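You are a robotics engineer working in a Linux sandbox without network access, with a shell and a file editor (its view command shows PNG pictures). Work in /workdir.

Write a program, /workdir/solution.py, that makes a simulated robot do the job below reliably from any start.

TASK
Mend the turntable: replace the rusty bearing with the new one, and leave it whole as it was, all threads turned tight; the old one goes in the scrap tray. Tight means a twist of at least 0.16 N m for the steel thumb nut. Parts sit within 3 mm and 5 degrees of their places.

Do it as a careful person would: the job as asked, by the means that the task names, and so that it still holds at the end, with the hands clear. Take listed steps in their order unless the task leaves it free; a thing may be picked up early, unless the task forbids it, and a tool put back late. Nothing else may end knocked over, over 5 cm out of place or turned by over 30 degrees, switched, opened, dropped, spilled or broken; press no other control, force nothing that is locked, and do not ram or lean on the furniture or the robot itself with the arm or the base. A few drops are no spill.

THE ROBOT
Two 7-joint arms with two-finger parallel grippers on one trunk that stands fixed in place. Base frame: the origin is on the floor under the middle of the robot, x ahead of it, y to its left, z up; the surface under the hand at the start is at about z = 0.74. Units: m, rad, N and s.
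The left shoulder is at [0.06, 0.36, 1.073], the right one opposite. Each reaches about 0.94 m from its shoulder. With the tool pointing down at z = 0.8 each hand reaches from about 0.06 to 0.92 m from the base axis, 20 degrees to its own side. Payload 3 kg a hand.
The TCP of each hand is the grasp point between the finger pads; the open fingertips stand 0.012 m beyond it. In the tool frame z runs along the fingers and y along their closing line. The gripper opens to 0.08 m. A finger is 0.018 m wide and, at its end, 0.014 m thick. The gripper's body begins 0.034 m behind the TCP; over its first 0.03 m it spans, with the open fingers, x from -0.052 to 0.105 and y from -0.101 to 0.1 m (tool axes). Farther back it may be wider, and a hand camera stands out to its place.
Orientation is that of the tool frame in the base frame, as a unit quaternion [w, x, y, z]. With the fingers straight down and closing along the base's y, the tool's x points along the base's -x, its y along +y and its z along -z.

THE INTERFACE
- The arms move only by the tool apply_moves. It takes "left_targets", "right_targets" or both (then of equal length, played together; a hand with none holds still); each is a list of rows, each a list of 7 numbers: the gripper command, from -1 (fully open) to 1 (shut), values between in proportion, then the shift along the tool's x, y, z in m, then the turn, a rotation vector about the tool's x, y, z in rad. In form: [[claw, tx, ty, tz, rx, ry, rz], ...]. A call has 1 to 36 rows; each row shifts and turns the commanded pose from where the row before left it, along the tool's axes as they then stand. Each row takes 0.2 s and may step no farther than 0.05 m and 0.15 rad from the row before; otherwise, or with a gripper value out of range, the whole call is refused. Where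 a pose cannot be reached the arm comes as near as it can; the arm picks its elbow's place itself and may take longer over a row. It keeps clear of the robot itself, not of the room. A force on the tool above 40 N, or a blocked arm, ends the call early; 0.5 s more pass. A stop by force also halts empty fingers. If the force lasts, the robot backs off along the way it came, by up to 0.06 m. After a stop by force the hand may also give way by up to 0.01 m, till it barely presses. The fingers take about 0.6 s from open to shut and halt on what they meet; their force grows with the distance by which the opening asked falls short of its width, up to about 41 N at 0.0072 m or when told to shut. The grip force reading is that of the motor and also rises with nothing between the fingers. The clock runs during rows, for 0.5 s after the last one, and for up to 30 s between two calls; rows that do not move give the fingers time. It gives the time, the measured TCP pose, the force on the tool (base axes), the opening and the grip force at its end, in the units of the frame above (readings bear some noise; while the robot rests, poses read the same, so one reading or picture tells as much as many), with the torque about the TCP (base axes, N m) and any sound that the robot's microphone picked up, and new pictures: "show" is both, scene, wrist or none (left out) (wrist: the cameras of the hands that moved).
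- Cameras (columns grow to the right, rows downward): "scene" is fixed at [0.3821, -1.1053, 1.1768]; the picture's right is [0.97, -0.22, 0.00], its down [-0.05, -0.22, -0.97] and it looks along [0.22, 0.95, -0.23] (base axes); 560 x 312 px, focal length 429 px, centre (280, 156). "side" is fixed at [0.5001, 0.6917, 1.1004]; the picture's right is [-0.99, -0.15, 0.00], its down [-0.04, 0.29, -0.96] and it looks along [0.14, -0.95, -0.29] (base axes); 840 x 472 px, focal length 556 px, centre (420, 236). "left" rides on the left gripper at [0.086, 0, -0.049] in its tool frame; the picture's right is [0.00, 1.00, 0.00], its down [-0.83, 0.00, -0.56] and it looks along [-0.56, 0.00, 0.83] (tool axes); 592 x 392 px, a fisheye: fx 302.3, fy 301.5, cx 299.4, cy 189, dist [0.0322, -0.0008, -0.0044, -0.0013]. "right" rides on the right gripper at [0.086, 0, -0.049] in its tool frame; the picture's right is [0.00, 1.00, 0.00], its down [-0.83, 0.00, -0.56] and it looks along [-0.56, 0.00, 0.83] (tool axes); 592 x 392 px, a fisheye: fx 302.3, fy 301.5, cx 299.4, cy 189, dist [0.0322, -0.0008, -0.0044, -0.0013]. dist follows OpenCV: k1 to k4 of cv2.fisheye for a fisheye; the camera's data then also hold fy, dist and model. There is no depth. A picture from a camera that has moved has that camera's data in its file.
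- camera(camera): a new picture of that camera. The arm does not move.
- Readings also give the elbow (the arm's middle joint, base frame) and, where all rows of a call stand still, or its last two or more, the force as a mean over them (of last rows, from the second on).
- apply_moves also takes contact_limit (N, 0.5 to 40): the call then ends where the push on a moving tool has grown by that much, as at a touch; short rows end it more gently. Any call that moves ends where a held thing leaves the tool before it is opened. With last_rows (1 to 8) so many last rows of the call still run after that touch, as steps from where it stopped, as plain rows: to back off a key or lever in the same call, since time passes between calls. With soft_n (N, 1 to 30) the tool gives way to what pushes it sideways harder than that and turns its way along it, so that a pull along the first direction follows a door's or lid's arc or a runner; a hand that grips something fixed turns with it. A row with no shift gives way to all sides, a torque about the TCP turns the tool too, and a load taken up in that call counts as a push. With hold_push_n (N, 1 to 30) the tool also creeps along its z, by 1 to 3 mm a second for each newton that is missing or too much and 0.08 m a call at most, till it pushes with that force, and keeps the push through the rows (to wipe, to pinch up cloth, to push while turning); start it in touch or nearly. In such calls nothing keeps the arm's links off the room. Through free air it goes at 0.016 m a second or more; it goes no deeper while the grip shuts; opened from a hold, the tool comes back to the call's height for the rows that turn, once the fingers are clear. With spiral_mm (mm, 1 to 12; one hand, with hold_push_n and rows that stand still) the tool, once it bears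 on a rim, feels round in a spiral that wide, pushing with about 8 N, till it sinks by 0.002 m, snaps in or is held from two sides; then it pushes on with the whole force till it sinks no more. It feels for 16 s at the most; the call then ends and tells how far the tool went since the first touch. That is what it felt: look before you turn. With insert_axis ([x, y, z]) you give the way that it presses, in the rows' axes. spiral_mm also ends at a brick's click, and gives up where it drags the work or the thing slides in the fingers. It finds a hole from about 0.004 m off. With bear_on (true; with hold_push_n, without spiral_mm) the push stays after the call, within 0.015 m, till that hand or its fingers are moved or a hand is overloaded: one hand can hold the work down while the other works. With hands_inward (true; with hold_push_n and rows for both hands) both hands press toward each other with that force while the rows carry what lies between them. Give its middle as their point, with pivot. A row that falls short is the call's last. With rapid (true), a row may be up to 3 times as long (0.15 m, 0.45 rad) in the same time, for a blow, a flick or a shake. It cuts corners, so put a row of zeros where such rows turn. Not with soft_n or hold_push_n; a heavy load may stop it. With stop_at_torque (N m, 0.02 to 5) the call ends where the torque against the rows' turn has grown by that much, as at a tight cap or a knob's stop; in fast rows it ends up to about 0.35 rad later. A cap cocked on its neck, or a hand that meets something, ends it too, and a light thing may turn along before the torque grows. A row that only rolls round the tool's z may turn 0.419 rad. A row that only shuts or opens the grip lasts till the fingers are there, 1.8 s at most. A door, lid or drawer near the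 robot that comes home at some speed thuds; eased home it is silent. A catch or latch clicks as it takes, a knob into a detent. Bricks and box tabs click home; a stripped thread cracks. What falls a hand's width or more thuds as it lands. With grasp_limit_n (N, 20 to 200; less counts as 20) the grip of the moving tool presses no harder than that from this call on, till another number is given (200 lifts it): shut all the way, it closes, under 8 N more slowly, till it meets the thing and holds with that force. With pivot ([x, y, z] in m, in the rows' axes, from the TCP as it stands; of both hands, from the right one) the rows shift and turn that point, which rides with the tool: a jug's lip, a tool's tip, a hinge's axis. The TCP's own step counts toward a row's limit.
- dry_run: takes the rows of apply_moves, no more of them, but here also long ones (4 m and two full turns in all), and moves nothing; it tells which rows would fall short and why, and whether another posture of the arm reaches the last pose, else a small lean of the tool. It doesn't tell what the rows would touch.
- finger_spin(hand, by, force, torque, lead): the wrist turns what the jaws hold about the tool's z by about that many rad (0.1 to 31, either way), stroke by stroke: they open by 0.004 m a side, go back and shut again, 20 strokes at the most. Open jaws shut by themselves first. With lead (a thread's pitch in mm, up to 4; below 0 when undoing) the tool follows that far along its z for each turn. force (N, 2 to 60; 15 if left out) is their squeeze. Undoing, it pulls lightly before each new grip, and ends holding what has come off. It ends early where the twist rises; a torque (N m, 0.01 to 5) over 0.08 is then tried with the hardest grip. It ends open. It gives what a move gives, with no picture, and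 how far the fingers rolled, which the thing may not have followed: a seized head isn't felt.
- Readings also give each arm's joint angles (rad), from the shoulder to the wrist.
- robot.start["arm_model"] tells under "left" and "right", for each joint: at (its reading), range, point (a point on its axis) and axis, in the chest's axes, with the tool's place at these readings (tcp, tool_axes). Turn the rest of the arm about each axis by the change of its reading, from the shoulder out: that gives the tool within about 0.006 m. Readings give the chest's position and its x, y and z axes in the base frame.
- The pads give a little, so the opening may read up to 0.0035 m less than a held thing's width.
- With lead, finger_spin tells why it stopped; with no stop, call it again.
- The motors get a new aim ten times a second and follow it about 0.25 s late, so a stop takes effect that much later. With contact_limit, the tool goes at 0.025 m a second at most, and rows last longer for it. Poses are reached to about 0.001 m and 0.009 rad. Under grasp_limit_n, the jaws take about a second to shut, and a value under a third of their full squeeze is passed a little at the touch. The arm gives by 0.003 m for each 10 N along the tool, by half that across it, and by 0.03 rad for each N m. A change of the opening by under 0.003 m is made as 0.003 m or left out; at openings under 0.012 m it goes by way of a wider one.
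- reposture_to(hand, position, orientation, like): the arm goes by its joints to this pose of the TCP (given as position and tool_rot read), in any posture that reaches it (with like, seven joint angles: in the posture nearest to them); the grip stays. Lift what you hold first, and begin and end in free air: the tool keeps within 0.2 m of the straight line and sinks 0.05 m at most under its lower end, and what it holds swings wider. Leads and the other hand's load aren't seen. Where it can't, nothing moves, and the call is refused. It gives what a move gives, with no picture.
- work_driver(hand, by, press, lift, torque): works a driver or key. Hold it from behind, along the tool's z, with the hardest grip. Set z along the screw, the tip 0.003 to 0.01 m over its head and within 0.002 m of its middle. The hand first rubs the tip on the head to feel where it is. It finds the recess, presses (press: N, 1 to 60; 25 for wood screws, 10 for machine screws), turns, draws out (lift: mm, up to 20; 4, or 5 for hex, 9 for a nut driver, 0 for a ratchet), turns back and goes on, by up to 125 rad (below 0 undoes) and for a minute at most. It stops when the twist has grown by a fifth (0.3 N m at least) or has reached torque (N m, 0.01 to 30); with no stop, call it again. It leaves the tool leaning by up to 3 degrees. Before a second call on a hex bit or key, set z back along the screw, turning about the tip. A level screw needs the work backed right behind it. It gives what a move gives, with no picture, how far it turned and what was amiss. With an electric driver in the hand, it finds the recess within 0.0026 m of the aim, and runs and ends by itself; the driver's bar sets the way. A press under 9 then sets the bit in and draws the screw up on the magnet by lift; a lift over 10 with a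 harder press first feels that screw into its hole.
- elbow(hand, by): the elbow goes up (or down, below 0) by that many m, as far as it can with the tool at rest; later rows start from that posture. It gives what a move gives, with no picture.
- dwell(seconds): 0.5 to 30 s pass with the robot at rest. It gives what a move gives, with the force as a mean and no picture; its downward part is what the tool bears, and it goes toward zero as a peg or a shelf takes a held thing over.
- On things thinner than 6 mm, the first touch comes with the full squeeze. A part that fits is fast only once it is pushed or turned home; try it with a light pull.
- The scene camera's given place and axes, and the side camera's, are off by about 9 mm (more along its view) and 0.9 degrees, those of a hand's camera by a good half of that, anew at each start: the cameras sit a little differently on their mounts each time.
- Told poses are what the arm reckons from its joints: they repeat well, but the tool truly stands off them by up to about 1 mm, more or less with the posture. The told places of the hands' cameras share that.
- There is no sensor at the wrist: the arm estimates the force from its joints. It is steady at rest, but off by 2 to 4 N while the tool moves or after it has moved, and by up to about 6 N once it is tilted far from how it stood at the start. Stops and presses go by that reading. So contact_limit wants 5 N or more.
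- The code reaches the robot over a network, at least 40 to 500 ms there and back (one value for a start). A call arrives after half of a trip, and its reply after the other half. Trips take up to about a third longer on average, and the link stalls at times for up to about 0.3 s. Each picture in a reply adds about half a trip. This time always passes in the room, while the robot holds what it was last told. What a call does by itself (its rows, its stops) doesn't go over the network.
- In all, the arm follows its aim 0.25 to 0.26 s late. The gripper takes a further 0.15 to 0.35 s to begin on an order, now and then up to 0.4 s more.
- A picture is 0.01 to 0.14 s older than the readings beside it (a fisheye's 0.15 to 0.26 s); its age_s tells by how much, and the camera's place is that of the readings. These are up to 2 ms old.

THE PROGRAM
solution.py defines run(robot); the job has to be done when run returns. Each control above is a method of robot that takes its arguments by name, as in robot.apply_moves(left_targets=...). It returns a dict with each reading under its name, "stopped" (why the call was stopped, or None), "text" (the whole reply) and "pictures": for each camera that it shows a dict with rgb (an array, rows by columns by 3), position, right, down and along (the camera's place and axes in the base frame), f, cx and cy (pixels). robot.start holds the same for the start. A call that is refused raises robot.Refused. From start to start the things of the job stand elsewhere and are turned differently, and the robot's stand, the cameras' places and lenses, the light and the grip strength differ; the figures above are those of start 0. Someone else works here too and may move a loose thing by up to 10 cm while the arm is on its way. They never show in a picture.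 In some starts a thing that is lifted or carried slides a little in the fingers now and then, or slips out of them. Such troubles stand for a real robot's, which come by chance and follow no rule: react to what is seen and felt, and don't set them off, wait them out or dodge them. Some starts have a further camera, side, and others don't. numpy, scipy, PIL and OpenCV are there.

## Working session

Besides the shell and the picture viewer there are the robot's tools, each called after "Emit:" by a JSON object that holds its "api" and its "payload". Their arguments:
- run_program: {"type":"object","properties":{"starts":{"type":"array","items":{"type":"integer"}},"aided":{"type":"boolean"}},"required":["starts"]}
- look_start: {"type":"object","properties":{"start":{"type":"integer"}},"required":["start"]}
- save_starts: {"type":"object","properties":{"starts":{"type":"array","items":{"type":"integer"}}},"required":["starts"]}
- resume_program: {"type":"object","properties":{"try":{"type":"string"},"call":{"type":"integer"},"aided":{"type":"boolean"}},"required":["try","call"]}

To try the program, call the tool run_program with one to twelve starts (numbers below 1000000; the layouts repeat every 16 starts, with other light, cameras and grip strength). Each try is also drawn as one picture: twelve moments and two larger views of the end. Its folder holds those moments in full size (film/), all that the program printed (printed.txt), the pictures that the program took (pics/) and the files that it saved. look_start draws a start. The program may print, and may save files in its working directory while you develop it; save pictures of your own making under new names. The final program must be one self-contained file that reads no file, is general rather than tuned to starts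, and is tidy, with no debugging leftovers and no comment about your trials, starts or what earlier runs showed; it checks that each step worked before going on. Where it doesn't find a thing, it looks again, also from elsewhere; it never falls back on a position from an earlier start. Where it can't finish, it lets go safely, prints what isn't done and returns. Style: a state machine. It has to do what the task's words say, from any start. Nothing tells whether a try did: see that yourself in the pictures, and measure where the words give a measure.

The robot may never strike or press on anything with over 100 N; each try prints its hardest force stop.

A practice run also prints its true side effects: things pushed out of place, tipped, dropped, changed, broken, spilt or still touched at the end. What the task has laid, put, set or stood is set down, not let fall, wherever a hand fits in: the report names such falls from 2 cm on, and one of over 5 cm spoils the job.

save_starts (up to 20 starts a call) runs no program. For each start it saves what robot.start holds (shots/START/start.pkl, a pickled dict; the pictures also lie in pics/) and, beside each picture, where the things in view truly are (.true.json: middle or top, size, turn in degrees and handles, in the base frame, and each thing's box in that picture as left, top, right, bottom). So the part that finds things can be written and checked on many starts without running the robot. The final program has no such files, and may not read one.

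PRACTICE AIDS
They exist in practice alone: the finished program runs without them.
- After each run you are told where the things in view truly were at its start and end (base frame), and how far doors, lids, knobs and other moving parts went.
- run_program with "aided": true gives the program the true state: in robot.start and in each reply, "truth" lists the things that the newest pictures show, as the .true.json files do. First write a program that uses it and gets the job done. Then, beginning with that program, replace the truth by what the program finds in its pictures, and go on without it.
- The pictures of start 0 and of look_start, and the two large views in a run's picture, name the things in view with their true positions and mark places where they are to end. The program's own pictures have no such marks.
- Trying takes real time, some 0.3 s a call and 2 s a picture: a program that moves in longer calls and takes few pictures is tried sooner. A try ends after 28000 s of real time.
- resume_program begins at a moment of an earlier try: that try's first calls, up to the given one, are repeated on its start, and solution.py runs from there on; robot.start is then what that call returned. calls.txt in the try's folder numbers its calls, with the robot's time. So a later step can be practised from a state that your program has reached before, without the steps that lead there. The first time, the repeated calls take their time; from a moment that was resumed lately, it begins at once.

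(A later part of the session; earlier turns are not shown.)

```bash
cd /workdir && sed -n 420,800p solution.py
```

```text
    """All that looks like this part lying flat near a place, as (pose, score), the best first."""
    fits = [fit_part([view], part, Pose(place, UP)) for place in spot_part(view, part, centre, half, floor)]
    enough = (0.5, 0.75) if part.bevel else (0.1, 0.3)
    return sorted([(pose, resemblance(view, part, pose.centre) * ramp(share, *enough)) for pose, share in fits], key=lambda fit: -fit[1])


def traces(view, part, centre, half):
    """Places, the best first, where a part may lie in any way: a patch of its colour or, if it is pale, a hole or a knot of edges."""
    grid = level_grid(centre, half, 0.001, TABLE + 0.015)
    colour, visible = part.rings[0][1], view.read(view.visible, grid)
    fits, size = view.read(view.likeness(colour), grid), 1000 * part.diameter / 4
    if colour not in ("pale", "white"):
        return peaks((blur(fits, size) - blur(fits, 3 * size)) * visible, grid, 0.2, 12)
    rgb = view.read(view.rgb, grid)
    edges = grain(rgb, visible, 0.002 * view.focal[0] / np.linalg.norm(view.origin - at_height(centre, TABLE)))
    busy, light = np.linalg.norm(edges, axis=2), rgb.max(axis=2)
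    knot = blur(busy, 7) - np.linalg.norm(blur(edges, 7), axis=2) - blur(busy, 20)
    hole = blur(1 - light / (cv2.morphologyEx(light, cv2.MORPH_CLOSE, np.ones((17, 17))) + 0.01), 2.5)
    return peaks((knot + hole) * ramp(blur(fits, 7), 0.4, 0.7) * visible, grid, 0.3, 12)


def looks_like_top(view, part, end, axis):
    """Above 0 where an end of a part shows no boss and, if its top is closed, no hole either."""
    if part.bevel:
        middle, rim = (np.median(view.read(view.rgb, end + circle(axis, 12) * radius).max(axis=1))
                       for radius in (part.bore / 6, (part.bore + part.diameter) / 4))
        return middle / (rim + 0.01) - 0.75
    radii = part.boss[0] / 2 + np.linspace(-0.002, 0.003, 7)
    light = view.read(view.rgb, end + circle(axis, 24) * radii[:, None, None]).mean(axis=2)
    roughness = np.percentile(np.abs(np.diff(light, 2, axis=0)).max(axis=0), 80) / (np.median(light) + 0.01)
    return 0.037 - min(roughness, 0.07)


def right_way_round(views, part, pose):
    """The pose with the axis pointing to the part's top; where both ends are alike, to the higher one."""
    centre, axis = pose
    vote = axis[2]
    if part.bevel or part.boss[1]:
        facings = [(view.origin - centre) @ axis for view in views]
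        vote = sum(facing * looks_like_top(view, part, centre + axis * np.copysign(part.height / 2, facing), axis)
                   for view, facing in zip(views, facings))
    return Pose(centre, axis * np.copysign(1, vote))


def grain_lines(part, pose, eye):
    """Points and directions of the lines that a part shows: its outline and, on bare steel, the streaks along its side."""
    points, along, _ = part_outline(part, pose, eye)
    out = circle(pose.axis, 72)
    out = out[(out @ (eye - pose.centre) > np.linalg.norm(eye - pose.centre) / 2) & (part is NUT)]
    return np.vstack([points, pose.centre + out * part.diameter / 2 + pose.axis * part.boss[1] / 2]), np.vstack([along, np.tile(pose.axis, (len(out), 1))])


def stands_free(part, pose):
    """Whether a part rests on an end or on its side, on the table or on the base, without leaning on anything."""
    foot = pose.centre[2] - stand(part, pose.axis)
    return min(abs(foot - TABLE - 0.001), abs(foot - BASE_TOP)) < 0.0045 and not 0.25 < abs(pose.axis[2]) < 0.97


def find_fallen(views, part, trace, highest):
    """Pose and score of a part that lies in any way, up to so high, near the line of sight to a trace in the first view.

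    Bare steel hardly stands out from the mat: for it, soft shadows are filtered out and poses that need no prop are favoured.
    """
    steel = part is NUT
    colours = [np.max([view.likeness(colour) for _, colour in part.rings], axis=0) for view in views]
    grains = [blur(grain(view.rgb - steel * blur(view.rgb, 3), view.visible, 0.7 if steel else 1.0), 1.0) for view in views]
    maps = [np.dstack([each, colour, view.visible]) for each, colour, view in zip(grains, colours, views)]

    def scores(pose, shifts):
        total = 0
        for view, image in zip(views, maps):
            points, along = grain_lines(part, pose, view.origin)
            step = view.project(points + 1e-4 * along) - view.project(points)
            twice, length = 2 * np.arctan2(step[:, 1], step[:, 0]), np.linalg.norm(step, axis=1)
            offsets = (view.project(pose.centre + shifts) - view.project(pose.centre))[:, None]
            rim = view.sample(image, view.project(points) + offsets)
            body = view.sample(image, view.project(pose.centre + 0.75 * (points[:48:2] - pose.centre)) + offsets)
            lined_up = np.maximum(rim[..., 0] * np.cos(twice) - rim[..., 1] * np.sin(twice), 0 if steel else -1) @ length
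            coloured = ramp(body[..., 2].sum(axis=1) / (body[..., 3].sum(axis=1) + 1), 0.2, 0.7)
            total += coloured * lined_up / np.maximum(rim[..., 3] @ length, 0.7 * length.sum())
        return total / len(views) + 0.1 * (steel and stands_free(part, pose))

    tilts = np.radians(np.arange(0, 181 if part.bevel else 91, 22.5))
    axes = [UP * np.cos(tilt) + out * np.sin(tilt) for tilt in tilts for out in circle(UP, max(1, round(16 * np.sin(tilt))))]
    shifts = level_grid((0, 0), 0.004 + part.diameter / 6, 0.0015, 0).reshape(-1, 3)
    guesses = []
    for axis, floor in product(axes, np.arange(TABLE, highest + 0.004, 0.008)):
        rise = floor + stand(part, axis) - trace[2]
        pose = Pose(trace + (views[0].origin - trace) * rise / (views[0].origin[2] - trace[2]), axis)
        rated = scores(pose, shifts)
        guesses.append((rated.max(), Pose(pose.centre + shifts[rated.argmax()], axis)))
    fits = [fit_part(views, part, pose, 0.01, 0.3) for _, pose in sorted(guesses, key=lambda guess: -guess[0])[:16]]
    rated = [(pose, float(scores(pose, np.zeros((1, 3)))[0]), share) for pose, share in fits]
    pose, score, _ = max(rated, key=lambda fit: fit[1] + 0.5 * fit[2] * (not steel))
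    return fit_part(views, part, right_way_round(views, part, pose), 0.01, 0.3)[0], score


def find_tray(view, colour, centre, half):
    """Pose (x, y, yaw) of the tray of this colour, or None."""
    grid = level_grid(centre, half + TRAY_WIDTH, 0.002, TRAY_RIM - 0.002)
    pose, score = best_rectangle(view.read(view.likeness(colour), grid), grid, np.full(2, TRAY_WIDTH), 0.006)
    return pose if score > 0.55 else None


# ---------------------------------------------------------------------------------------------- the hands

LEAN = np.radians(45)
GRIP_HEIGHT = 0.019                 # of the leaning TCP over a part's foot: the fingers' corners just clear the ground
HOVER = SPINDLE_TOP + 0.029         # TCP height at which a held part passes over the spindle
LOOKOUT = TABLE + 0.340
NEAR = 0.48                         # x of the lookouts that show the table's front edge
LOOKOUT_PLACES = [(0.64, 0.04), (0.55, 0.20), (0.55, -0.15), (0.74, 0.10), (NEAR, 0.0)]
EASY_REACH = 0.52                   # distance from the shoulder that suits the arm best
FULL_GRIP = 200
# Headings of the leaning tool against the line from the shoulder, best first. The mirrored ones lie most of a turn away.
WORK_ANGLES = np.array([1.05, 0.8, 1.3, 0.55, 1.55, 1.8])
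ALL_ANGLES = np.r_[WORK_ANGLES, 2 * np.pi - WORK_ANGLES]
# Points on the lower half of a unit ball.
BOWL = np.vstack([circle(UP, 1 + round(24 * np.sin(tilt))) * np.sin(tilt) - UP * np.cos(tilt) for tilt in np.linspace(0, np.pi / 2, 7)])


class Setback(Exception):
    """A step has not worked."""


def tool_axes(yaw, lean):
    """The tool leaning toward the heading yaw, camera uppermost, with its closing line level."""
    return Rotation.from_euler("ZY", [yaw, -lean]).as_matrix() @ np.diag([1.0, -1.0, -1.0])


class Hand:
    """One arm. Rows continue from the commanded pose, so that is tracked and checked against the readings."""

    def __init__(self, robot, name):
        self.robot, self.name = robot, name
        self.side = 1 if name == "left" else -1
        self.shoulder = np.array(robot.start["chest position"]) + [0.06, 0.36 * self.side, 0.0]
        self.reply = robot.start
        self.mount, self.calibrated = np.zeros(6), False
        self.claw, self.open_width, self.held_width = -1.0, 0.08, 0.0
        self.heard, self.strained = "", False
        self.resync()

    def reading(self, name):
        return np.array(self.reply[f"{self.name}_{name}"])

    def twist(self):
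        """The torque on the tool about the vertical."""
        return self.reading("ft_torque")[2]

    def measured_axes(self):
        return Rotation.from_quat(np.roll(self.reading("tool_rot"), -1)).as_matrix()

    def resync(self):
        """Take the measured pose as the commanded one; the last joint tells which full turn the yaw is in."""
        self.point, self.axes = self.reading("position"), self.measured_axes()
        rough = self.yaw_at(self.point, self.reading("joint angles")[6] + np.pi)
        self.yaw = rough + (np.arctan2(self.axes[0, 1], -self.axes[1, 1]) - rough + np.pi) % (2 * np.pi) - np.pi
        self.lean = np.arctan2(self.axes[:, 2] @ heading(self.yaw), -self.axes[2, 2])

    def yaw_at(self, point, angle):
        return np.arctan2(point[1] - self.shoulder[1], point[0] - self.shoulder[0]) + self.side * angle

    def angle(self):
        return self.side * (self.yaw - self.yaw_at(self.point, 0.0))

    def wrist(self, point, axes):
        """The wrist's middle in a pose: behind the gripper, and set off from its axis toward the shoulder."""
        inward = np.cross(np.cross(axes[:, 2], self.shoulder - point), axes[:, 2])
        return point - 0.21 * axes[:, 2] + 0.088 * inward / np.linalg.norm(inward)

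    def slack(self, point, axes):
        """How far a pose is from stretching the arm straight, and from folding it up."""
        return min(0.719 - np.linalg.norm(self.wrist(point, axes) - self.shoulder),
                   np.linalg.norm(point - 0.21 * axes[:, 2] - self.shoulder) - 0.285)

    def body(self, point, axes, opening):
        """Points all over the gripper and its camera in a pose, and over the underside of the wrist."""
        groups = [box_corners((-0.009, 0, 0.009), side * (opening / 2 + np.linspace(0, thick, 3)), (z,))
                  for side in (-1, 1) for z, thick in ((0.013, 0.013), (0.0, 0.015), (-0.012, 0.022), (-0.024, 0.030))]
        groups += [box_corners((-x, x), np.linspace(-0.1, 0.1, 17), (z,)) for x, z in ((0.018, -0.034), (0.028, -0.055), (0.032, -0.085))]
        groups.append(box_corners((-0.040, -0.052), (-0.018, 0, 0.018), np.linspace(-0.088, -0.048, 5)))
        groups.append(box_corners((0.06, 0.085, 0.105), (-0.02, 0, 0.02), (-0.065, -0.04)))
        groups.append(box_corners((-0.03, 0.03), np.linspace(0.04, 0.1, 6), np.linspace(-0.17, -0.1, 6)))
        links = [point - back * axes[:, 2] + 0.055 * BOWL for back in (0.13, 0.17, 0.21)]
        return np.vstack([point + np.vstack(groups) @ axes.T, *links, self.wrist(point, axes) + 0.065 * BOWL])

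    def drawn_in(self, point, axes, spare=0.004):
        """The point, moved toward or away from the shoulder as far as the arm needs."""
        while self.slack(point, axes) < spare and abs(gap(point, self.shoulder) - EASY_REACH) > 0.002:
            point = point + np.copysign(0.002, EASY_REACH - gap(point, self.shoulder)) * heading(self.yaw_at(point, 0.0))
        return point

    def work_yaws(self, point, spare=0.015, angles=WORK_ANGLES, leans=(LEAN,)):
        """The headings, best first, with which the tool can come down on a point at each of these leans."""
        return [yaw for yaw in (self.yaw_at(point, angle) for angle in angles)
                if min(self.slack(at_height(point, z), tool_axes(yaw, lean)) for lean in leans for z in (point[2], HOVER)) > spare]

    def play(self, rows, **options):
        """Play rows, keeping what was heard meanwhile; returns why they were stopped, if they were."""
        self.reply = self.robot.apply_moves(**{f"{self.name}_targets": rows}, **options)
        self.heard += " ".join(line for line in self.reply["text"].splitlines() if line.startswith("heard"))
        stopped = self.reply["stopped"] or ""
        if "left the tool" in stopped:
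            self.resync()
            raise Setback("the held part slipped out of the fingers")
        return stopped

    def send(self, rows, **options):
        """Play rows that end at the commanded pose; returns False where a touch ended them."""
        stopped = self.play(rows, **options)
        if "row's line" in stopped:
            return False
        error = self.reading("position") - self.point
        turned = Rotation.from_matrix(self.axes.T @ self.measured_axes()).magnitude()
        astray = np.linalg.norm(error) > 0.012 or turned > 0.04
        if stopped or astray or "out of reach" in self.reply["text"]:
            self.resync()
        elif not options:
            self.point = self.point + 0.6 * error
        if stopped or astray:
            self.strained = not stopped
            raise Setback(f"the {self.name} hand did not get where it was sent ({stopped[:80] or 'out of reach'})")
        return True

    def move(self, point, yaw=None, lean=None, step=0.03, rest=0, **options):
        """Go to a pose, then stand still for so many rows; returns False where a touch ended the move."""
        start, old = self.point, np.array([self.yaw, self.lean])
        new = np.array([self.yaw if yaw is None else yaw, self.lean if lean is None else lean])
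        distance, turn = np.linalg.norm(point - start), np.linalg.norm(new - old)
        rolling = old[1] == new[1] == 0 and distance < 0.003
        count = int(np.ceil(max(1, distance / step, turn / (0.41 if rolling else 0.135))))
        shares = list(np.arange(1, count + 1) / count) + [1.0] * rest
        for first in range(0, len(shares), 36):
            rows = []
            for share in shares[first:first + 36]:
                self.yaw, self.lean = new if share == 1 else old + share * (new - old)
                place, axes = start + share * (point - start), tool_axes(self.yaw, self.lean)
                if share < 1 and place[2] > HOVER - 0.001 and not rolling:
                    place = self.drawn_in(place, axes, min(0.004, self.slack(point, tool_axes(*new))))
                turning = Rotation.from_matrix(self.axes.T @ axes).as_rotvec()
                rows.append([self.claw, *map(float, (place - self.point) @ self.axes), *map(float, turning)])
                self.point, self.axes = place, axes
            if not self.send(rows, **options):
                line = (point - start) / max(distance, 1e-9)
                self.point = start + line * np.clip((self.reading("position") - start) @ line, 0, distance)
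                return False
        return True

    def lift_to(self, z, **options):
        return self.move(at_height(self.point, z), **options)

    def feel_to(self, z, limit):
        """Go slowly up or down to a height; returns False where a touch of limit newtons came first."""
        return self.lift_to(z, step=0.005, contact_limit=limit)

    def ease_to(self, z, limit=8):
        """The same where no touch is expected: since the force reading wanders, a first stop is checked by a second try."""
        if self.feel_to(z, limit):
            return True
        self.lift_to(self.point[2] - np.copysign(0.003, z - self.point[2]))
        return self.feel_to(z, limit)

    def travel(self, point, yaw, lean=LEAN, rest=1):
        """Rise over all that stands on the table and go to a pose up there, or as near to it as the arm reaches."""
        if self.point[2] < HOVER - 0.001:
            self.lift_to(HOVER)
        angle = self.side * (yaw - self.yaw_at(point, 0.0))
        if (self.lean > 0 or lean > 0) and (angle > np.pi) != (self.angle() > np.pi):
            gate = self.drawn_in(at_height(self.point, max(self.point[2], HOVER + 0.03)), tool_axes(0.0, 0.0), 0.02)
            for each in (self.angle(), angle):
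                self.move(gate, self.yaw_at(gate, np.clip(each, 1.3, 2 * np.pi - 1.3)), 0.0)
        self.move(self.drawn_in(point, tool_axes(yaw, lean), 0.001), yaw, lean, rest=rest)

    def set_opening(self, width):
        """Set the opening that the next rows ask for."""
        self.claw = float(np.clip(1 - width / 0.04, -1, 1))
        self.open_width = width or self.open_width

    def grip(self, width, **options):
        self.set_opening(width)
        self.send([[self.claw, 0, 0, 0, 0, 0, 0]], **options)

    def shut_on(self, width, force=FULL_GRIP):
        """Shut the fingers; returns whether they hold something of this width."""
        self.held_width = width
        self.grip(0, grasp_limit_n=force)
        return self.holds()

    def holds(self):
        return abs(self.reading("opening") - self.held_width + 0.001) < 0.003 and self.reading("grasp_force") > 8

    def push_down(self, force, **options):
        """Push straight down for a while."""
        self.play([[self.claw, 0, 0, 0, 0, 0, 0]] * 6, hold_push_n=force, insert_axis=list(map(float, -UP @ self.axes)), **options)
        self.resync()

    def turn_to_stop(self, angle, torque):
        """Turn slowly about the vertical; returns whether the twist grew by that much on the way."""
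        count = min(36, int(np.ceil(abs(angle) / 0.06)))
        stopped = self.play([[self.claw, 0, 0, 0, *map(float, UP @ self.axes * angle / count)]] * count, stop_at_torque=torque)
        self.resync()
        return bool(stopped)

    def look(self):
        picture = self.robot.camera(camera=self.name)["pictures"][self.name]
        return View(picture, self.reading("position"), self.measured_axes(), self.reading("opening"), self.mount)

    def look_down_on(self, point, z, back=0.035, aside=0.0):
        """A view of a place, with the TCP at the height z, so far short of it and so far to its left."""
        poses = [(at_height(point, z) - back * heading(yaw) + aside * heading(yaw + np.pi / 2), yaw) for yaw in self.yaw_at(point, WORK_ANGLES)]
        self.travel(*max(poses, key=lambda pose: min(self.slack(pose[0], tool_axes(pose[1], LEAN)), 0.015)), rest=2)
        return self.look()

    def untangle(self):
        """Go back, high above the table, to the posture in which the arm began."""
        self.reply = self.robot.elbow(hand=self.name, by=0.3)
        with suppress(Setback):
            self.move(self.drawn_in(at_height(self.point, LOOKOUT), self.axes, 0.02))
        position, orientation, like = (list(self.robot.start[f"{self.name}_{name}"]) for name in ("position", "tool_rot", "joint angles"))
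        self.reply = self.robot.reposture_to(hand=self.name, position=position, orientation=orientation, like=like)
        self.strained = False
        self.resync()

    def withdraw(self):
        """Go up and out to this hand's own side."""
        point = np.array([0.40, 0.52 * self.side, TABLE + 0.38])
        if gap(point, self.point) > 0.01:
            self.travel(point, self.yaw_at(point, np.clip(self.angle(), 1.05, 2 * np.pi - 1.3)), self.lean, rest=0)


# ---------------------------------------------------------------------------------------------- room to work

Block = namedtuple("Block", "pose size radius top hollow")
CLUTTER_TOP = TABLE + 0.08


def block_distance(block, points):
    """Distance of points from a block's side as seen from above; below 0 within it."""
    local = np.abs((points - at_height(block.pose, 0)) @ heading(block.pose[2] + np.array([0, np.pi / 2])).T) - block.size / 2
    return np.linalg.norm(np.maximum(local, 0), axis=-1) + np.minimum(local.max(axis=-1), 0) - block.radius


class Floor:
    """Maps of how far within the bare table, and how far from all unknown things, each place is."""

    STEP = 0.004

    def __init__(self, views, base, known):
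        self.grid = level_grid(base, 0.44, self.STEP, TABLE)
        white = np.any([block_distance(block, self.grid) < 0.012 for block in known], axis=0)
        votes = 0
        for view in views:
            steep = np.linalg.norm((self.grid - view.origin)[..., :2], axis=2) < 1.3 * (view.origin[2] - TABLE)
            white |= steep & (view.read(view.likeness("white"), self.grid) > 0.5)
            votes += steep * view.read(view.likeness("tan") * (1 - view.likeness("brass")) - 0.5 * view.visible, self.grid)
        tan = blur(votes, 1.5) > 0
        self.mat = Block(best_rectangle(white.astype(np.float32) - tan, self.grid, MAT_SIZE, 0.02)[0], MAT_SIZE, 0, TABLE, False)
        mat = block_distance(self.mat, self.grid) < 0.008
        patches = cv2.connectedComponents(cv2.morphologyEx((white & mat | tan).astype(np.uint8), cv2.MORPH_CLOSE, np.ones((4, 4))))[1]
        bare = patches == patches[len(patches) // 2, len(patches) // 2]
        in_front = self.grid[..., 0] < self.grid[mat][:, 0].min() + 0.016
        self.on_table, self.off_clutter = self.depth(bare), self.depth(bare | in_front)

    def depth(self, mask):
        return cv2.distanceTransform(np.pad(mask.astype(np.uint8), 1), cv2.DIST_L2, 5)[1:-1, 1:-1] * self.STEP

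    def at(self, layer, points):
        return View.sample(layer, (points[..., 1::-1] - self.grid[0, 0, 1::-1]) / self.STEP)

    def is_bare(self, point):
        return self.at(self.on_table, point) > 0.006

    def clearance(self, points, blocks, middle):
        """The least distance of a body's points from the known things, and from all else that stands on the table."""
        least = np.maximum(self.at(self.off_clutter, points) - self.STEP, points[:, 2] - CLUTTER_TOP).min()
        for block in blocks:
            aside = block_distance(block, points)
            if block.hollow and block_distance(block, middle) < 0:
                aside = -aside - TRAY_WALL
            least = min(least, np.maximum(aside, points[:, 2] - block.top).min())
```

```bash
cd /workdir && sed -n 800,1150p solution.py
```

```text
            least = min(least, np.maximum(aside, points[:, 2] - block.top).min())
        return least


# ---------------------------------------------------------------------------------------------- the job

WHOLE = [NEW] + UPPER_PARTS
NUT_FREE_RISE = THREAD_PITCH * THREAD_TURNS
# Strokes that turn the nut: the tool's lean, and its first and last heading. Leaning outward gives reach, but shorter strokes.
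STROKES = ((0.0, -0.25, 5.0), (-0.2, 1.9, 4.4), (-0.45, 2.2, 4.1))
NUT_JAWS = NUT.diameter + 0.013
TIGHT = 0.16
SURELY_TIGHT = 1.9 * TIGHT          # leaves room for the error of a single stroke's readings
ROOM = 0.012                        # clearance round the hand that is as good as any more
MOST_LEAN = 0.95                    # beyond this the gripper's body would meet the table
MOST_VISITS = 12                    # to any state while the stack stays the same
# Postures in which a fallen part can be taken: the tool's lean, and its first and last heading.
RESCUE_POSTURES = ((LEAN, 0.5, 1.85), (LEAN, 4.45, 5.75), (0.0, -0.2, 5.0), (-0.15, -0.2, 5.0), (-0.4, -0.2, 5.0))

# A way to take a fallen part. Set down with the tool at release_lean, it is left tilted by residue.
Grasp = namedtuple("Grasp", "hand point yaw lean width play release_lean grip_height residue")


def jaws_for(part):
    return min(0.08, part.diameter + 0.018)


def rest_height(part):
    """Height of a part's foot when it is merely slid on to the spindle."""
    return part.seat + (NUT_FREE_RISE if part is NUT else 0.0)


def alike(one, other):
    """Whether two grasps are much the same."""
    return one.hand is other.hand and one.lean == other.lean and abs(one.yaw - other.yaw) < 0.15 and gap(one.point, other.point) < 0.012


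def fallen_grasps(hand, part, pose):
    """All ways in which a hand reaches a part, however it lies: across its diameter or, on its side, also by its ends."""
    centre, axis = pose
    along = hand.side * (np.arctan2(axis[1], axis[0]) - hand.yaw_at(centre, 0.0)) % np.pi
    skew, on_side = min(0.2 * part.diameter / part.height, 0.45), abs(axis[2]) < 0.2
    backs = (0.0, 0.005, -0.005, 0.008, -0.008) if on_side else (0.0, 0.005, -0.005)
    ways = [(angle, part.diameter) for angle in along + np.pi * np.arange(-12, 24) / 12 if np.hypot(*axis[:2]) * abs(np.sin(angle - along)) < skew]
    ways += [(angle, part.height) for angle in along + np.pi * np.arange(-1.5, 2) if on_side]
    for (angle, width), (lean, lowest, highest) in product(ways, RESCUE_POSTURES):
        for yaw in hand.work_yaws(centre, 0.012, [angle] if lowest <= angle <= highest else [], [lean]):
            tilt = np.arctan2(axis @ heading(yaw), axis[2]) if width == part.diameter else 0.0
            tilt += 2 * np.pi * (tilt < -2.9)
            release_lean = np.clip(lean + tilt * (abs(tilt) > 0.2), 0.0, MOST_LEAN)
            turn = Rotation.from_matrix(tool_axes(yaw, release_lean) @ tool_axes(yaw, lean).T)
            usual = GRIP_HEIGHT - stand(part, axis)
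            for back, up, play in product(backs, (max(usual, 0.0), max(usual + 0.004 * abs(lean), 0.008)), (0.012, 0.006)):
                offset = UP * up - back * heading(yaw)
                height = max(turn.apply(offset)[2] + stand(part, turn.apply(axis)), GRIP_HEIGHT - 0.003)
                yield Grasp(hand, centre + offset, yaw, lean, width, play, release_lean, height, np.arccos(np.clip(turn.apply(axis)[2], -1, 1)))


class Job:
    """The state machine. Each state is a method that returns the next one."""

    def __init__(self, robot):
        self.robot = robot
        self.troubles = (Setback, robot.Refused)
        self.hands = [Hand(robot, "left"), Hand(robot, "right")]
        self.hand = self.fitter = self.hands[0]     # the hand at work, and the one that works on the spindle
        self.base = self.floor = None
        self.overviews, self.trays = [], {}
        self.taken_spots, self.failed_grasps = [], []
        self.stack = [RUSTY] + UPPER_PARTS          # what is on the spindle, from the bottom up
        self.loose = {}                             # poses of the parts that lie about
        self.lost = {}                              # last known places of the parts that have to be looked for
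        self.awkward = None                         # a loose part that can't be taken in the usual way
        self.held, self.grip_height = None, GRIP_HEIGHT
        self.release_lean = None                    # set where the held part has to be put down and taken anew
        self.nut_engaged, self.nut_tight, self.cap_home = True, False, False

    def run(self):
        state, visits = self.survey, Counter()
        while state:
            step = (state.__name__, self.in_scrap(RUSTY), *self.stack)
            visits[step] += 1
            try:
                state = state() if visits[step] <= MOST_VISITS else self.give_up
            except self.troubles as trouble:
                print(f"Setback in '{state.__name__}': {trouble}")
                state = self.regroup

    def next_state(self):
        """Choose the next step from what is held, what is on the spindle and what lies about."""
        sound = self.stack == WHOLE[:len(self.stack)] and (self.cap_home or CAP not in self.stack)
        if self.held:
            if self.release_lean is not None:
                return self.park
            if self.held is RUSTY:
                return self.scrap if self.hand.work_yaws(at_height(self.trays["red"], TRAY_FLOOR + GRIP_HEIGHT)) else self.park
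            return self.fit if sound and self.held is WHOLE[len(self.stack)] and self.hand is self.fitter else self.park
        if self.awkward:
            return self.rescue
        if self.lost:
            return self.check_stack if gap(next(iter(self.lost.values())), self.base) < 0.05 else self.search
        if not sound:
            return self.unscrew if self.stack[-1] is NUT and self.nut_engaged else self.take_off
        if self.stack and self.stack[-1] is NUT and not self.nut_tight:
            return self.tighten
        return self.inspect if self.stack == WHOLE and self.in_scrap(RUSTY) else self.fetch

    # ---- what is known of the table

    def nearest(self, point):
        return min(self.hands, key=lambda hand: gap(hand.shoulder, point))

    def taker(self, part):
        """The hand that is to bring a part to its place."""
        return self.nearest(self.trays["red"]) if part is RUSTY else self.fitter

    def lose(self, part, point):
        self.loose.pop(part, None)
        self.lost[part] = point

    def blocks(self, without=None):
        """All known things as obstacles."""
        blocks = [Block(self.base, BASE_SIZE, 0, BASE_TOP + 0.002, False), Block(self.base, np.zeros(2), 0.009, SPINDLE_TOP + 0.008, False)]
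        blocks += [Block(self.base, np.zeros(2), part.diameter / 2, part.seat + part.height, False) for part in self.stack]
        blocks += [Block(tray, np.full(2, TRAY_WIDTH), 0, TRAY_RIM, True) for tray in self.trays.values()]
        return blocks + [Block(pose.centre, np.zeros(2), part.diameter / 2, pose.centre[2] + part.height / 2, False)
                         for part, pose in self.loose.items() if part is not without]

    def room_at(self, hand, point, yaw, lean, opening, part):
        """The clearance round a hand in a pose, from all but this part."""
        return min(ROOM, self.floor.clearance(hand.body(point, tool_axes(yaw, lean), opening), self.blocks(part), point))

    def room_round(self, part, point):
        """The clearance round a point, from all but this part."""
        return self.floor.clearance(point[None], self.blocks(part), point)

    def approach(self, hand, point, opening, part, angles=ALL_ANGLES, leans=(LEAN,)):
        """The heading with which a hand has room at a point at each of these leans, and how much; (None, -1) out of reach."""
        best = (None, -1)
        for yaw in hand.work_yaws(point, 0.015, angles, leans):
            room = min(self.room_at(hand, point, yaw, lean, opening, part) for lean in leans)
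            if room == ROOM:
                return yaw, room
            if room > best[1] + 0.0015:
                best = (yaw, room)
        return best

    def best_grasp(self, part, pose):
        """The way to take a fallen part that has room first of all, then rights it best and grips it nearest to its middle."""
        rated = []
        for grasp in (grasp for hand in self.hands for grasp in fallen_grasps(hand, part, pose)):
            room = self.room_at(grasp.hand, grasp.point, grasp.yaw, grasp.lean, grasp.width + grasp.play, part)
            cost = 0.003 * max(grasp.residue, 0.4) + 0.05 * (gap(grasp.point, pose.centre) + grasp.point[2])
            cost += 0.0005 * (grasp.hand is not self.hand) - 0.2 * grasp.play + 0.0015 * sum(alike(grasp, old) for old in self.failed_grasps)
            if room > -0.004:
                rated.append((min(room, 0.002) + 0.1 * room - cost, grasp))
        if not rated:
            raise Setback(f"no hand can get at the {part.name}")
        grasp = max(rated, key=lambda pair: pair[0])[1]
        return grasp

    def free_spot(self, part, leans):
        """A bare place on the mat near the turntable, and the heading with which the hand has room there at these leans.

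        The hand that takes the part next needs room too. Where ample room can't be had, less will do, and the first lean alone.
        """
        grid = level_grid(self.base, 0.36, 0.01, TABLE + GRIP_HEIGHT).reshape(-1, 3)
        free = np.min([block_distance(block, grid) for block in self.blocks()] + [np.linalg.norm(grid - spot, axis=1) - 0.03 for spot in self.taken_spots]
                      + [-block_distance(self.floor.mat, grid), self.floor.at(self.floor.on_table, grid)], axis=0) - part.diameter / 2
        for margin, least, spare, leans in ((0.028, ROOM, 0.03, leans), (0.018, 0.006, 0.02, leans), (0.010, 0.002, 0.015, leans[:1])):
            for place in sorted(grid[free > margin], key=lambda place: gap(place, self.base) + 0.5 * abs(gap(place, self.hand.shoulder) - EASY_REACH)):
                if self.hand.work_yaws(place, spare) and self.taker(part).work_yaws(place, spare):
                    yaw, room = self.approach(self.hand, place, jaws_for(part), part, WORK_ANGLES, leans)
                    if room >= least and self.approach(self.taker(part), place, jaws_for(part), part, WORK_ANGLES)[1] >= least:
                        return place, yaw
        raise Setback(f"there is no room for the {part.name}")

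    def within_tray(self, colour, point):
        """How far within a tray's rim a point lies."""
        return -block_distance(Block(self.trays[colour], np.full(2, TRAY_WIDTH), 0, TRAY_RIM, True), point)

    def in_scrap(self, part):
        return part in self.loose and self.within_tray("red", self.loose[part].centre) > part.diameter / 2 - 0.002

    def ground_at(self, point):
        return TRAY_FLOOR if any(self.within_tray(colour, point) > 0.005 for colour in self.trays) else TABLE

    # ---- looking

    def use(self, hand):
        """Put this hand to work, with the other one out of its way and its camera calibrated."""
        for other in self.hands:
            if other is not hand:
                other.withdraw()
        self.hand = hand
        if self.base is not None and not hand.calibrated:
            self.calibrate()

    def sight_base(self, view, centre, half, least_support):
        """The base's pose in a view that shows it whole, or None."""
        pose, score = spot_base(view, centre, half)
        pose, support = fit_base(view, pose)
        if score < 0.9 or support < least_support:
            return None
        if self.base is not None:
            pose[2] = self.base[2] + (pose[2] - self.base[2] + np.pi / 2) % np.pi - np.pi / 2
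        return pose

    def find_base(self):
        """Look for the turntable from high up, from one place after another; returns the view that shows it."""
        for place in ([] if self.base is None else [self.base]) + LOOKOUT_PLACES:
            view = self.hand.look_down_on(place, LOOKOUT, 0.2 if self.held else 0.035)
            pose = self.sight_base(view, place, 0.26, 2.5)
            if pose is not None:
                self.base = pose
                return view
        raise Setback("the turntable is not to be seen")

    def calibrate(self):
        """Find how the camera truly sits on the hand, from views of the base in several postures."""
        hand = self.hand
        hand.set_opening(0.08)
        views = [self.find_base(), hand.look_down_on(self.base, HOVER + 0.04)]
        for angle, z in ((1.0, 0.06), (2.7, 0.10), (4.4, 0.06)):
            hand.travel(at_height(self.base, HOVER + z), hand.yaw_at(self.base, angle), 0.0, rest=2)
            views.append(hand.look())
        found = [(view, self.sight_base(view, self.base, 0.03, 0)) for view in views]
        found = [(view, pose) for view, pose in found if pose is not None]
        if len(found) < 4:
            raise Setback("the base is not clear in enough views")
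        mount, base, support = fit_mount(*zip(*found))
        if support < 2.5:
            raise Setback("the views of the base disagree")
        hand.mount, hand.calibrated, self.base = mount, True, base
        self.overviews += [view for view, _ in found]
        hand.move(hand.point, hand.yaw_at(self.base, 1.05))

    def track_base(self, view, hiding=()):
        """Update the base's pose from a close view; returns whether it is still about where it was."""
        pose, support = fit_base(view, self.base, hiding)
        if support >= 2:
            self.base = pose
        return support >= 2

    def hover(self, z=HOVER):
        """Bring the leaning tool over the spindle, wherever that now is; returns the view from there."""
        hand = self.hand
        for _ in range(4):
            aim = at_height(self.base, z)
            yaws = hand.work_yaws(at_height(self.base, RUSTY.seat + GRIP_HEIGHT))
            if not yaws:
                raise Setback("the turntable is out of reach")
            hand.travel(aim - heading(yaws[0]) * (0.06 if self.held in (DISC, PLATTER) else 0.0), yaws[0], rest=2)
            view = hand.look()
            hiding = [cylinder(hand.point - UP * 0.01, self.held.diameter + 0.004, 0.02)] if self.held else []
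            if not self.track_base(view, hiding):
                self.find_base()
            elif gap(self.base, aim) < 0.003:
                return view
        raise Setback("the turntable does not stay in view")

    def tops_stack(self, part):
        """Look from above whether a part's face shows all round the spindle."""
        view, top = self.hover(HOVER + 0.004), rest_height(part) + part.height
        visible = view.visible.copy()
        if top < SPINDLE_TOP:
            view.cover(visible, cylinder(at_height(self.base, (top + SPINDLE_TOP) / 2), 0.008, SPINDLE_TOP - top))
        share = face_colours(view, part, at_height(self.base, top), visible)
        return share > 0.6

    def is_other(self, part, point):
        """Whether something else is known to be at a place."""
        return any(gap(point, place) < 0.012 for place in [self.base] + [pose.centre for other, pose in self.loose.items() if other is not part])

    def may_lie_at(self, part, point):
        return self.floor.is_bare(point) and not self.is_other(part, point)

    def sight_part(self, view, part, near, half):
        """Note where a part lies flat in a view; returns whether it is there."""
        for pose, score in find_part(view, part, near, half, self.ground_at(near)):
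            if score > 0.5 and not self.is_other(part, pose.centre):
                self.loose[part] = Pose(at_height(pose.centre, self.ground_at(pose.centre) + part.height / 2), UP)
                return True
        return False

    def leads(self, view, part, centre, half):
        """Places where a view shows a trace of a part, the best first; those in line with a screw or the spindle come last."""
        marks = view.project(np.vstack([placed(SCREWS, self.base), at_height(self.base, SPINDLE_TOP)]))
        places = [place for place in traces(view, part, centre, half) if self.may_lie_at(part, place)]
        return sorted(places, key=lambda place: np.linalg.norm(marks - view.project(place), axis=1).min() < 15)

    def sight_fallen(self, part, point):
        """Look at a place from three sides, and note how the part lies there; returns whether it does."""
        views = [self.hand.look_down_on(point, HOVER, back, aside) for back, aside in ((0.11, 0.09), (0.11, -0.09), (0.0, 0.0))][::-1]
        by_spindle = self.stack and gap(point, self.base) < 0.06
        highest = self.stack[-1].seat + self.stack[-1].height if by_spindle else BASE_TOP
        fits = [find_fallen(views, part, place, highest) for place in self.leads(views[0], part, point, 0.05)[:3] or [point]]
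        pose, score = max(fits, key=lambda fit: fit[1])
        room = self.room_round(part, pose.centre)
        if score < (0.36 if room > 0.03 else 0.43) or room < 0.001 or not self.floor.is_bare(pose.centre):
            return False
        if pose.axis[2] > 0.9 and room > part.diameter / 2 + 0.004:
            pose = Pose(pose.centre, UP)            # nothing is near enough to prop it up
        foot = pose.centre[2] - stand(part, pose.axis)
        ground = min((self.ground_at(pose.centre), BASE_TOP + 0.001), key=lambda z: abs(z - foot))
        self.loose[part] = Pose(pose.centre + UP * (ground - foot if abs(foot - ground) < 0.005 else 0.0), pose.axis)
        return True

    def sight_trays(self, view):
        """Note the trays that a view shows; returns their colours."""
        seen = {colour: find_tray(view, colour, self.trays.get(colour, self.base), 0.12 if colour in self.trays else 0.34) for colour in ("red", "green")}
        self.trays.update({colour: pose for colour, pose in seen.items() if pose is not None})
        return [colour for colour, pose in seen.items() if pose is not None]

    def sight_held(self, view):
        """Where the middle of the held part is."""
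        part = self.held
        expected = self.hand.reading("position") + UP * (part.height / 2 - self.grip_height)
        places = [expected, *spot_part(view, part, expected, 0.008, expected[2] - part.height / 2)]
        fits = [fit_part([view], part, Pose(place, UP), 0.001) for place in places]
        pose, share = max(fits, key=lambda fit: fit[1] - 30 * abs(fit[0].centre[2] - expected[2]))
        if share < 0.3:
            raise Setback(f"the {part.name} is not clear in the fingers")
        return pose.centre

    # ---- handling

    def close_on(self, part, z, width):
        """Come down round a part and grip it; a little higher, where the fingers catch what it lies on."""
        hand = self.hand
        if not hand.ease_to(z) and hand.point[2] > z + 0.003:
            self.awkward = part if part in self.loose else None
            raise Setback(f"the fingers met something on the way down to the {part.name}")
        for _ in range(2):
            if hand.shut_on(width):
                self.held, self.release_lean = part, None
                self.grip_height = GRIP_HEIGHT + hand.reading("position")[2] - z
                self.loose.pop(part, None)
                return
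            hand.grip(hand.open_width)
            hand.lift_to(hand.point[2] + 0.0015)
        raise Setback(f"the fingers did not close on the {part.name}")

    def check_hold(self):
        if not self.hand.holds():
            raise Setback(f"the {self.held.name} is no longer in the fingers")

    def let_go(self, opening):
        """Open the fingers; until the part has been seen again it counts as lost."""
        self.lose(self.held, self.hand.point)
        self.held = None
```

```bash
cd /workdir && sed -n 1150,1490p solution.py
```

```text
        self.held = None
        self.hand.grip(opening)

    def set_down(self, spot, yaw, lean, opening):
        """Carry the held part to a spot, lower it till it touches, let go, and see that it lies there."""
        hand, part = self.hand, self.held
        z = self.ground_at(spot) + self.grip_height
        hand.travel(at_height(spot, max(hand.point[2], HOVER)), yaw, lean, rest=0)
        hand.move(at_height(spot, z + 0.02))
        for _ in range(3):
            if hand.point[2] > z + 0.002:
                hand.lift_to(z - 0.004, step=0.003, contact_limit=6)
        if hand.point[2] > z + 0.015:
            self.taken_spots.append(at_height(spot, TABLE + GRIP_HEIGHT))
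            raise Setback(f"something lies where the {part.name} is to go")
        self.let_go(opening)
        hand.lift_to(z + 0.05, rest=2)
        if self.release_lean is None and self.sight_part(hand.look(), part, spot, 0.015):
            del self.lost[part]

    def back_off(self):
        """Open fingers that no longer hold their part, and rise gently."""
        hand = self.hand
        if self.held and not hand.holds():
            self.let_go(hand.open_width)
        elif not self.held:
            hand.grip(hand.open_width)
        elif self.release_lean is None:
            self.release_lean = LEAN
        if hand.point[2] < HOVER - 0.001 and not hand.ease_to(HOVER, 15):
            raise Setback(f"the {hand.name} hand is caught on something")

    def stroke(self):
        """The lean, and the lowest and highest yaw, of the longest stroke that the arm can make round the spindle."""
        hand = self.hand
        for lean, *angles in STROKES:
            yaws = sorted(hand.yaw_at(self.base, angle) for angle in angles)
            if min(hand.slack(at_height(self.base, z), tool_axes(yaw, lean)) for yaw in yaws for z in (NUT.seat, HOVER)) > 0.006:
                return lean, *yaws
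        raise Setback("the nut is out of reach")

    def come_round_nut(self, z):
        """Bring the fingers round the nut from above; two opposite views give the axis free of the camera's errors."""
        self.use(self.fitter)
        hand = self.hand
        self.hover(HOVER + 0.004)
        lean, low, high = self.stroke()
        hand.set_opening(NUT_JAWS)
        over = hand.drawn_in(at_height(self.base, hand.point[2]), tool_axes(0.0, 0.0), 0.008)
        seen = []
        for angle in (1.05, 1.05 + np.pi):
            hand.move(over, hand.yaw_at(self.base, angle), 0.0, rest=2)
            if not self.track_base(hand.look()):
                raise Setback("the base is not where it was")
            seen.append(self.base)
        hand.move(over, hand.yaw_at(self.base, np.pi), lean)
        hand.move(at_height(np.mean(seen, axis=0), over[2]))
        if not hand.ease_to(z):
            raise Setback("the fingers met something on the way down to the nut")
        return low, high

    def grip_nut(self, yaw, force):
        """Turn the open fingers back to a yaw and take the nut anew."""
        self.hand.move(self.hand.point, yaw)
        if not self.hand.shut_on(NUT.diameter, force):
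            raise Setback("the fingers did not close on the nut")

    def turn_nut(self, turns, z, start, end):
        """Turn the nut anticlockwise (clockwise below 0) in strokes between two yaws, following its thread from the height z."""
        hand = self.hand
        count = int(np.ceil(turns * 2 * np.pi / (end - start)))
        for stroke in range(count):
            self.grip_nut(start, FULL_GRIP if stroke == 0 and turns > 0 else 25)
            rise = min(THREAD_PITCH * turns * (stroke + 1) / count, NUT_FREE_RISE)
            hand.move(at_height(hand.point, z + rise), start + 2 * np.pi * turns / count)
            hand.grip(NUT_JAWS)

    def twist_nut(self, start):
        """One slow clockwise stroke with the hardest grip; returns by how much two readings at least exceed the idle ones before and after."""
        hand = self.hand
        self.grip_nut(start, FULL_GRIP)
        twists = [hand.twist()] * 2
        if hand.turn_to_stop(-1.1, 1.5 * TIGHT):
            while len(twists) < 14 and sum(twist > twists[0] + SURELY_TIGHT for twist in twists[:-2]) < 2:
                hand.move(hand.point, hand.yaw - 0.06, rest=1)
                twists.append(hand.twist())
        hand.grip(NUT_JAWS)
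        return sorted(twists)[-2] - max(twists[0], hand.twist())

    def nut_is_down(self):
        """Whether the nearly shut fingers pass down along the spindle to just over where the nut's face should be."""
        hand = self.hand
        z = NUT.seat + NUT.height + 0.013 + 0.006 * abs(hand.lean)
        hand.lift_to(z + 0.01)
        hand.grip(0.018)
        return hand.ease_to(z)

    def leave_nut(self):
        hand = self.hand
        hand.move(hand.point, hand.yaw_at(self.base, np.pi))
        hand.lift_to(HOVER + 0.004)
        hand.move(hand.drawn_in(hand.point, tool_axes(0.0, 0.0), 0.008), lean=0.0)
        hand.move(hand.point, hand.yaw_at(self.base, 1.05))

    def lower_to_seat(self):
        """Slide the held part down the spindle, feeling round for the bore where it stops short."""
        hand, part = self.hand, self.held
        home, wiggles = rest_height(part) + self.grip_height, 0
        while wiggles < 3:
            before = hand.reading("position")[2]
            hand.feel_to(home - 0.004, 7)
            if hand.reading("position")[2] > home + 0.002 and (part is CAP or hand.reading("position")[2] > before - 0.001):
                hand.push_down(15 if part is CAP else 8, spiral_mm=4)
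                wiggles += 1
            if part is NUT and hand.reading("position")[2] < home - 0.0025:
                raise Setback("the nut does not come to rest on its thread")
            slide = 0.003 if wiggles and part is not CAP else 0.0      # the part may hang lower in the fingers than it was taken
            if hand.reading("position")[2] < home + 0.002 + slide or "snap" in hand.heard:
                return
        raise Setback(f"the {part.name} does not go down to its seat")

    # ---- states

    def survey(self):
        """Find the turntable, the trays and the bare parts of the table."""
        self.use(self.hand)
        self.find_base()
        self.fitter = self.nearest(self.base)
        self.use(self.fitter)
        x, y = self.base[:2]
        for looked, place in enumerate(((x, y + 0.13), (NEAR, y + 0.13), (NEAR, y - 0.13), (x, y - 0.13), (x + 0.1, y - 0.2), (x + 0.1, y + 0.2))):
            if looked < 4 or len(self.trays) < 2:
                self.overviews.append(self.hand.look_down_on(place, LOOKOUT))
                self.sight_trays(self.overviews[-1])
        if len(self.trays) < 2:
            raise Setback("a tray is not to be seen")
        self.floor = Floor(self.overviews, self.base, self.blocks())
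        self.loose[NEW] = Pose(at_height(self.trays["green"], TRAY_FLOOR + NEW.height / 2), UP)
        return self.next_state()

    def unscrew(self):
        """Run the nut up to the end of its thread, where it rests loose."""
        z = NUT.seat + NUT.height
        self.turn_nut(THREAD_TURNS + 0.7, z, *self.come_round_nut(z))
        self.nut_engaged = False
        self.leave_nut()
        return self.next_state()

    def take_off(self):
        """Lift the top part off the spindle."""
        self.use(self.fitter)
        hand, part = self.hand, self.stack[-1]
        hand.set_opening(jaws_for(part))
        if not self.tops_stack(part):
            self.lose(self.stack.pop(), self.base)
            raise Setback(f"the {part.name} is not on top of the stack")
        hand.move(at_height(self.base, HOVER))
        self.close_on(part, rest_height(part) + GRIP_HEIGHT, part.diameter)
        self.stack.pop()
        self.cap_home = False
        if not hand.ease_to(HOVER, 15):
            self.let_go(jaws_for(part))
            self.nut_engaged |= part is NUT
            raise Setback(f"the {part.name} does not come off")
        self.check_hold()
        return self.next_state()

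    def park(self):
        """Set the held part down on a bare place of the mat; if it may topple, where the upright hand can right it."""
        leans = [LEAN] if self.release_lean is None else [self.release_lean, 0.0]
        self.set_down(*self.free_spot(self.held, leans), leans[0], jaws_for(self.held))
        return self.next_state()

    def scrap(self):
        """Set the rusty bearing down in the middle of the scrap tray."""
        hand, opening = self.hand, RUSTY.diameter + 0.008
        aim = at_height(self.trays["red"], TRAY_FLOOR + GRIP_HEIGHT)
        yaw, _ = self.approach(hand, aim, opening, RUSTY)
        hand.travel(at_height(aim, HOVER) - 0.05 * heading(yaw), yaw, rest=2)
        if "red" not in self.sight_trays(hand.look()) and "red" not in self.sight_trays(hand.look_down_on(aim, LOOKOUT, 0.1)):
            raise Setback("the scrap tray is not to be seen")
        if gap(self.trays["red"], aim) < 0.008:
            self.set_down(self.trays["red"], yaw, LEAN, opening)
        return self.next_state()

    def fetch(self):
        """Pick up the loose part that is due next, looking at it from high and from low on the way."""
        part = WHOLE[len(self.stack)] if self.in_scrap(RUSTY) else RUSTY
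        point = self.loose[part].centre + UP * (GRIP_HEIGHT - part.height / 2)
        opening = jaws_for(part) if self.ground_at(point) == TABLE else part.diameter + 0.012
        ways = [(hand, *self.approach(hand, point, opening, part)) for hand in [self.taker(part)] + self.hands]
        hand, yaw, room = max(ways, key=lambda way: min(way[2], 0.002))
        if yaw is None:
            self.awkward = part
            return self.rescue
        self.use(hand)
        hand.set_opening(opening)
        hand.travel(at_height(point, HOVER), yaw, rest=2)
        view = hand.look()
        if part is NEW:
            self.sight_trays(view)
        if not self.sight_part(view, part, point, 0.015) and not self.sight_part(view, part, point, 0.13):
            self.lose(part, point)
        elif gap(self.loose[part].centre, point) < 0.005:
            if room < -0.002:
                self.awkward = part
                return self.rescue
            hand.move(at_height(self.loose[part].centre, point[2] + 0.035), rest=2)
            if self.sight_part(hand.look(), part, point, 0.008):
                hand.move(at_height(self.loose[part].centre, point[2] + 0.02))
                self.close_on(part, point[2], part.diameter)
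                hand.lift_to(HOVER)
                self.check_hold()
        return self.next_state()

    def fit(self):
        """Thread the held part on to the spindle, down to its seat; press the cap on till it snaps."""
        hand, part = self.hand, self.held
        view = self.hover()
        self.check_hold()
        hand.move(hand.point + at_height(self.base, 0) - at_height(self.sight_held(view), 0) - UP * 0.003)
        hand.heard = ""
        self.lower_to_seat()
        for force in (14, 20, 26):
            if part is CAP and "snap" not in hand.heard:
                hand.push_down(force)
        self.cap_home = part is CAP
        self.let_go(jaws_for(part))
        return self.next_state()

    def tighten(self):
        """Run the nut down and tighten it; back it off again unless it ends both tight and down."""
        z = NUT.seat + NUT.height + (0.0 if self.nut_engaged else NUT_FREE_RISE)
        low, high = self.come_round_nut(z)
        if not self.nut_engaged:
            self.nut_engaged = True
            self.turn_nut(0.25 - THREAD_TURNS, z, high, low)
        twists = [self.twist_nut(high)]
        while twists[-1] < SURELY_TIGHT and len(twists) < 14:
            twists.append(self.twist_nut(high))
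        twist = twists[-1] if twists[-1] >= SURELY_TIGHT else np.median(twists[-7:])
        self.nut_tight = twist > 1.25 * TIGHT and self.nut_is_down()
        print(f"The nut has taken {twist:.2f} N m and is {'' if self.nut_tight else 'not '}down tight.")
        self.leave_nut()
        return self.next_state() if self.nut_tight else self.unscrew

    def check_stack(self):
        """See whether the part that left the fingers over the turntable is on the spindle."""
        part = next(iter(self.lost))
        self.use(self.fitter)
        if not self.tops_stack(part):
            return self.search
        self.stack.append(part)
        del self.lost[part]
        return self.next_state()

    def search(self):
        """Find a part that has fallen or been moved: look from high up, then closely wherever a trace of it shows."""
        part, near = next(iter(self.lost.items()))
        print(f"Looking for the {part.name}.")
        self.hand.set_opening(0.08)
        checked = []
        lookouts = [(near, HOVER + 0.08, 0.2)] + [(self.base[:2] + 0.15 * heading(angle)[:2], LOOKOUT, 0.25) for angle in (2.4, 3.9, 5.5, 0.8)]
        for centre, z, half in lookouts + [(near, LOOKOUT, 0.3)]:
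            view = self.hand.look_down_on(centre, z, 0.08)
            flat = [pose.centre for pose, score in find_part(view, part, centre, half, TABLE) if score > 0.4 and self.may_lie_at(part, pose.centre)]
            for place in (flat + self.leads(view, part, centre, half))[:4]:
                able = [hand for hand in [self.hand] + self.hands if hand.work_yaws(place)]
                if able and all(gap(place, old) > 0.02 for old in checked):
                    checked.append(place)
                    self.use(able[0])
                    if self.sight_fallen(part, place):
                        del self.lost[part]
                        centre, axis = self.loose[part]
                        if axis[2] < 0.97 or centre[2] > TRAY_FLOOR + part.height / 2 + 0.004:
                            self.awkward = part
                        return self.next_state()
        print(f"The {part.name} is nowhere to be seen.")
        return self.give_up

    def rescue(self):
        """Pick up a part that lies tilted, on top of something or hemmed in, so that it can be set down flat."""
        part, self.awkward = self.awkward, None
        pose = self.loose[part]
        self.lose(part, pose.centre)
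        grasp = self.best_grasp(part, pose)
        self.use(grasp.hand)
        self.hand.set_opening(grasp.width + grasp.play)
        self.hand.travel(at_height(grasp.point, HOVER + 0.02), grasp.yaw, grasp.lean)
        self.hand.move(at_height(grasp.point, HOVER))
        self.failed_grasps.append(grasp)
        self.close_on(part, grasp.point[2], grasp.width)
        del self.lost[part], self.failed_grasps[-1]
        self.release_lean, self.grip_height = grasp.release_lean, grasp.grip_height
        self.hand.lift_to(HOVER + 0.02, step=0.015)
        self.check_hold()
        return self.next_state()

    def inspect(self):
        """See that the rusty bearing lies in the scrap tray, and take the hands away."""
        view = self.hand.look_down_on(self.trays["red"], HOVER + 0.05)
        self.sight_trays(view)
        if not self.sight_part(view, RUSTY, self.trays["red"], 0.04) or not self.in_scrap(RUSTY):
            self.lose(RUSTY, self.trays["red"])
            raise Setback("the rusty bearing is not in the scrap tray")
        self.hand.withdraw()
        print("The turntable is mended.")

    def regroup(self):
        """After a setback: back off and take a fresh look."""
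        self.back_off()
        if self.hand.strained:
            self.hand.untangle()
        if self.floor is None:
            return self.survey
        if not self.held and not self.lost:
            self.sight_trays(self.find_base())
            if not self.fitter.work_yaws(at_height(self.base, RUSTY.seat + GRIP_HEIGHT)):
                self.fitter = self.nearest(self.base)
        return self.next_state()

    def give_up(self):
        """Set down what is held, take the hand away and tell what is left to do."""
        with suppress(*self.troubles):
            self.back_off()
            if self.held:
                self.park()
        with suppress(*self.troubles):
            if self.held:
                self.hand.ease_to(TABLE + self.grip_height)
                self.let_go(jaws_for(self.held))
            self.hand.withdraw()
        left = [f"fit the {part.name}" for part in WHOLE if part not in self.stack or RUSTY in self.stack]
        left += ["tighten the nut"] * (not self.nut_tight) + ["press the cap on"] * (not self.cap_home)
        left += ["put the rusty bearing in the scrap tray"] * (not self.in_scrap(RUSTY))
        print("Not done: " + (", ".join(left) or "the last check") + ".")


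def run(robot):
    Job(robot).run()
```

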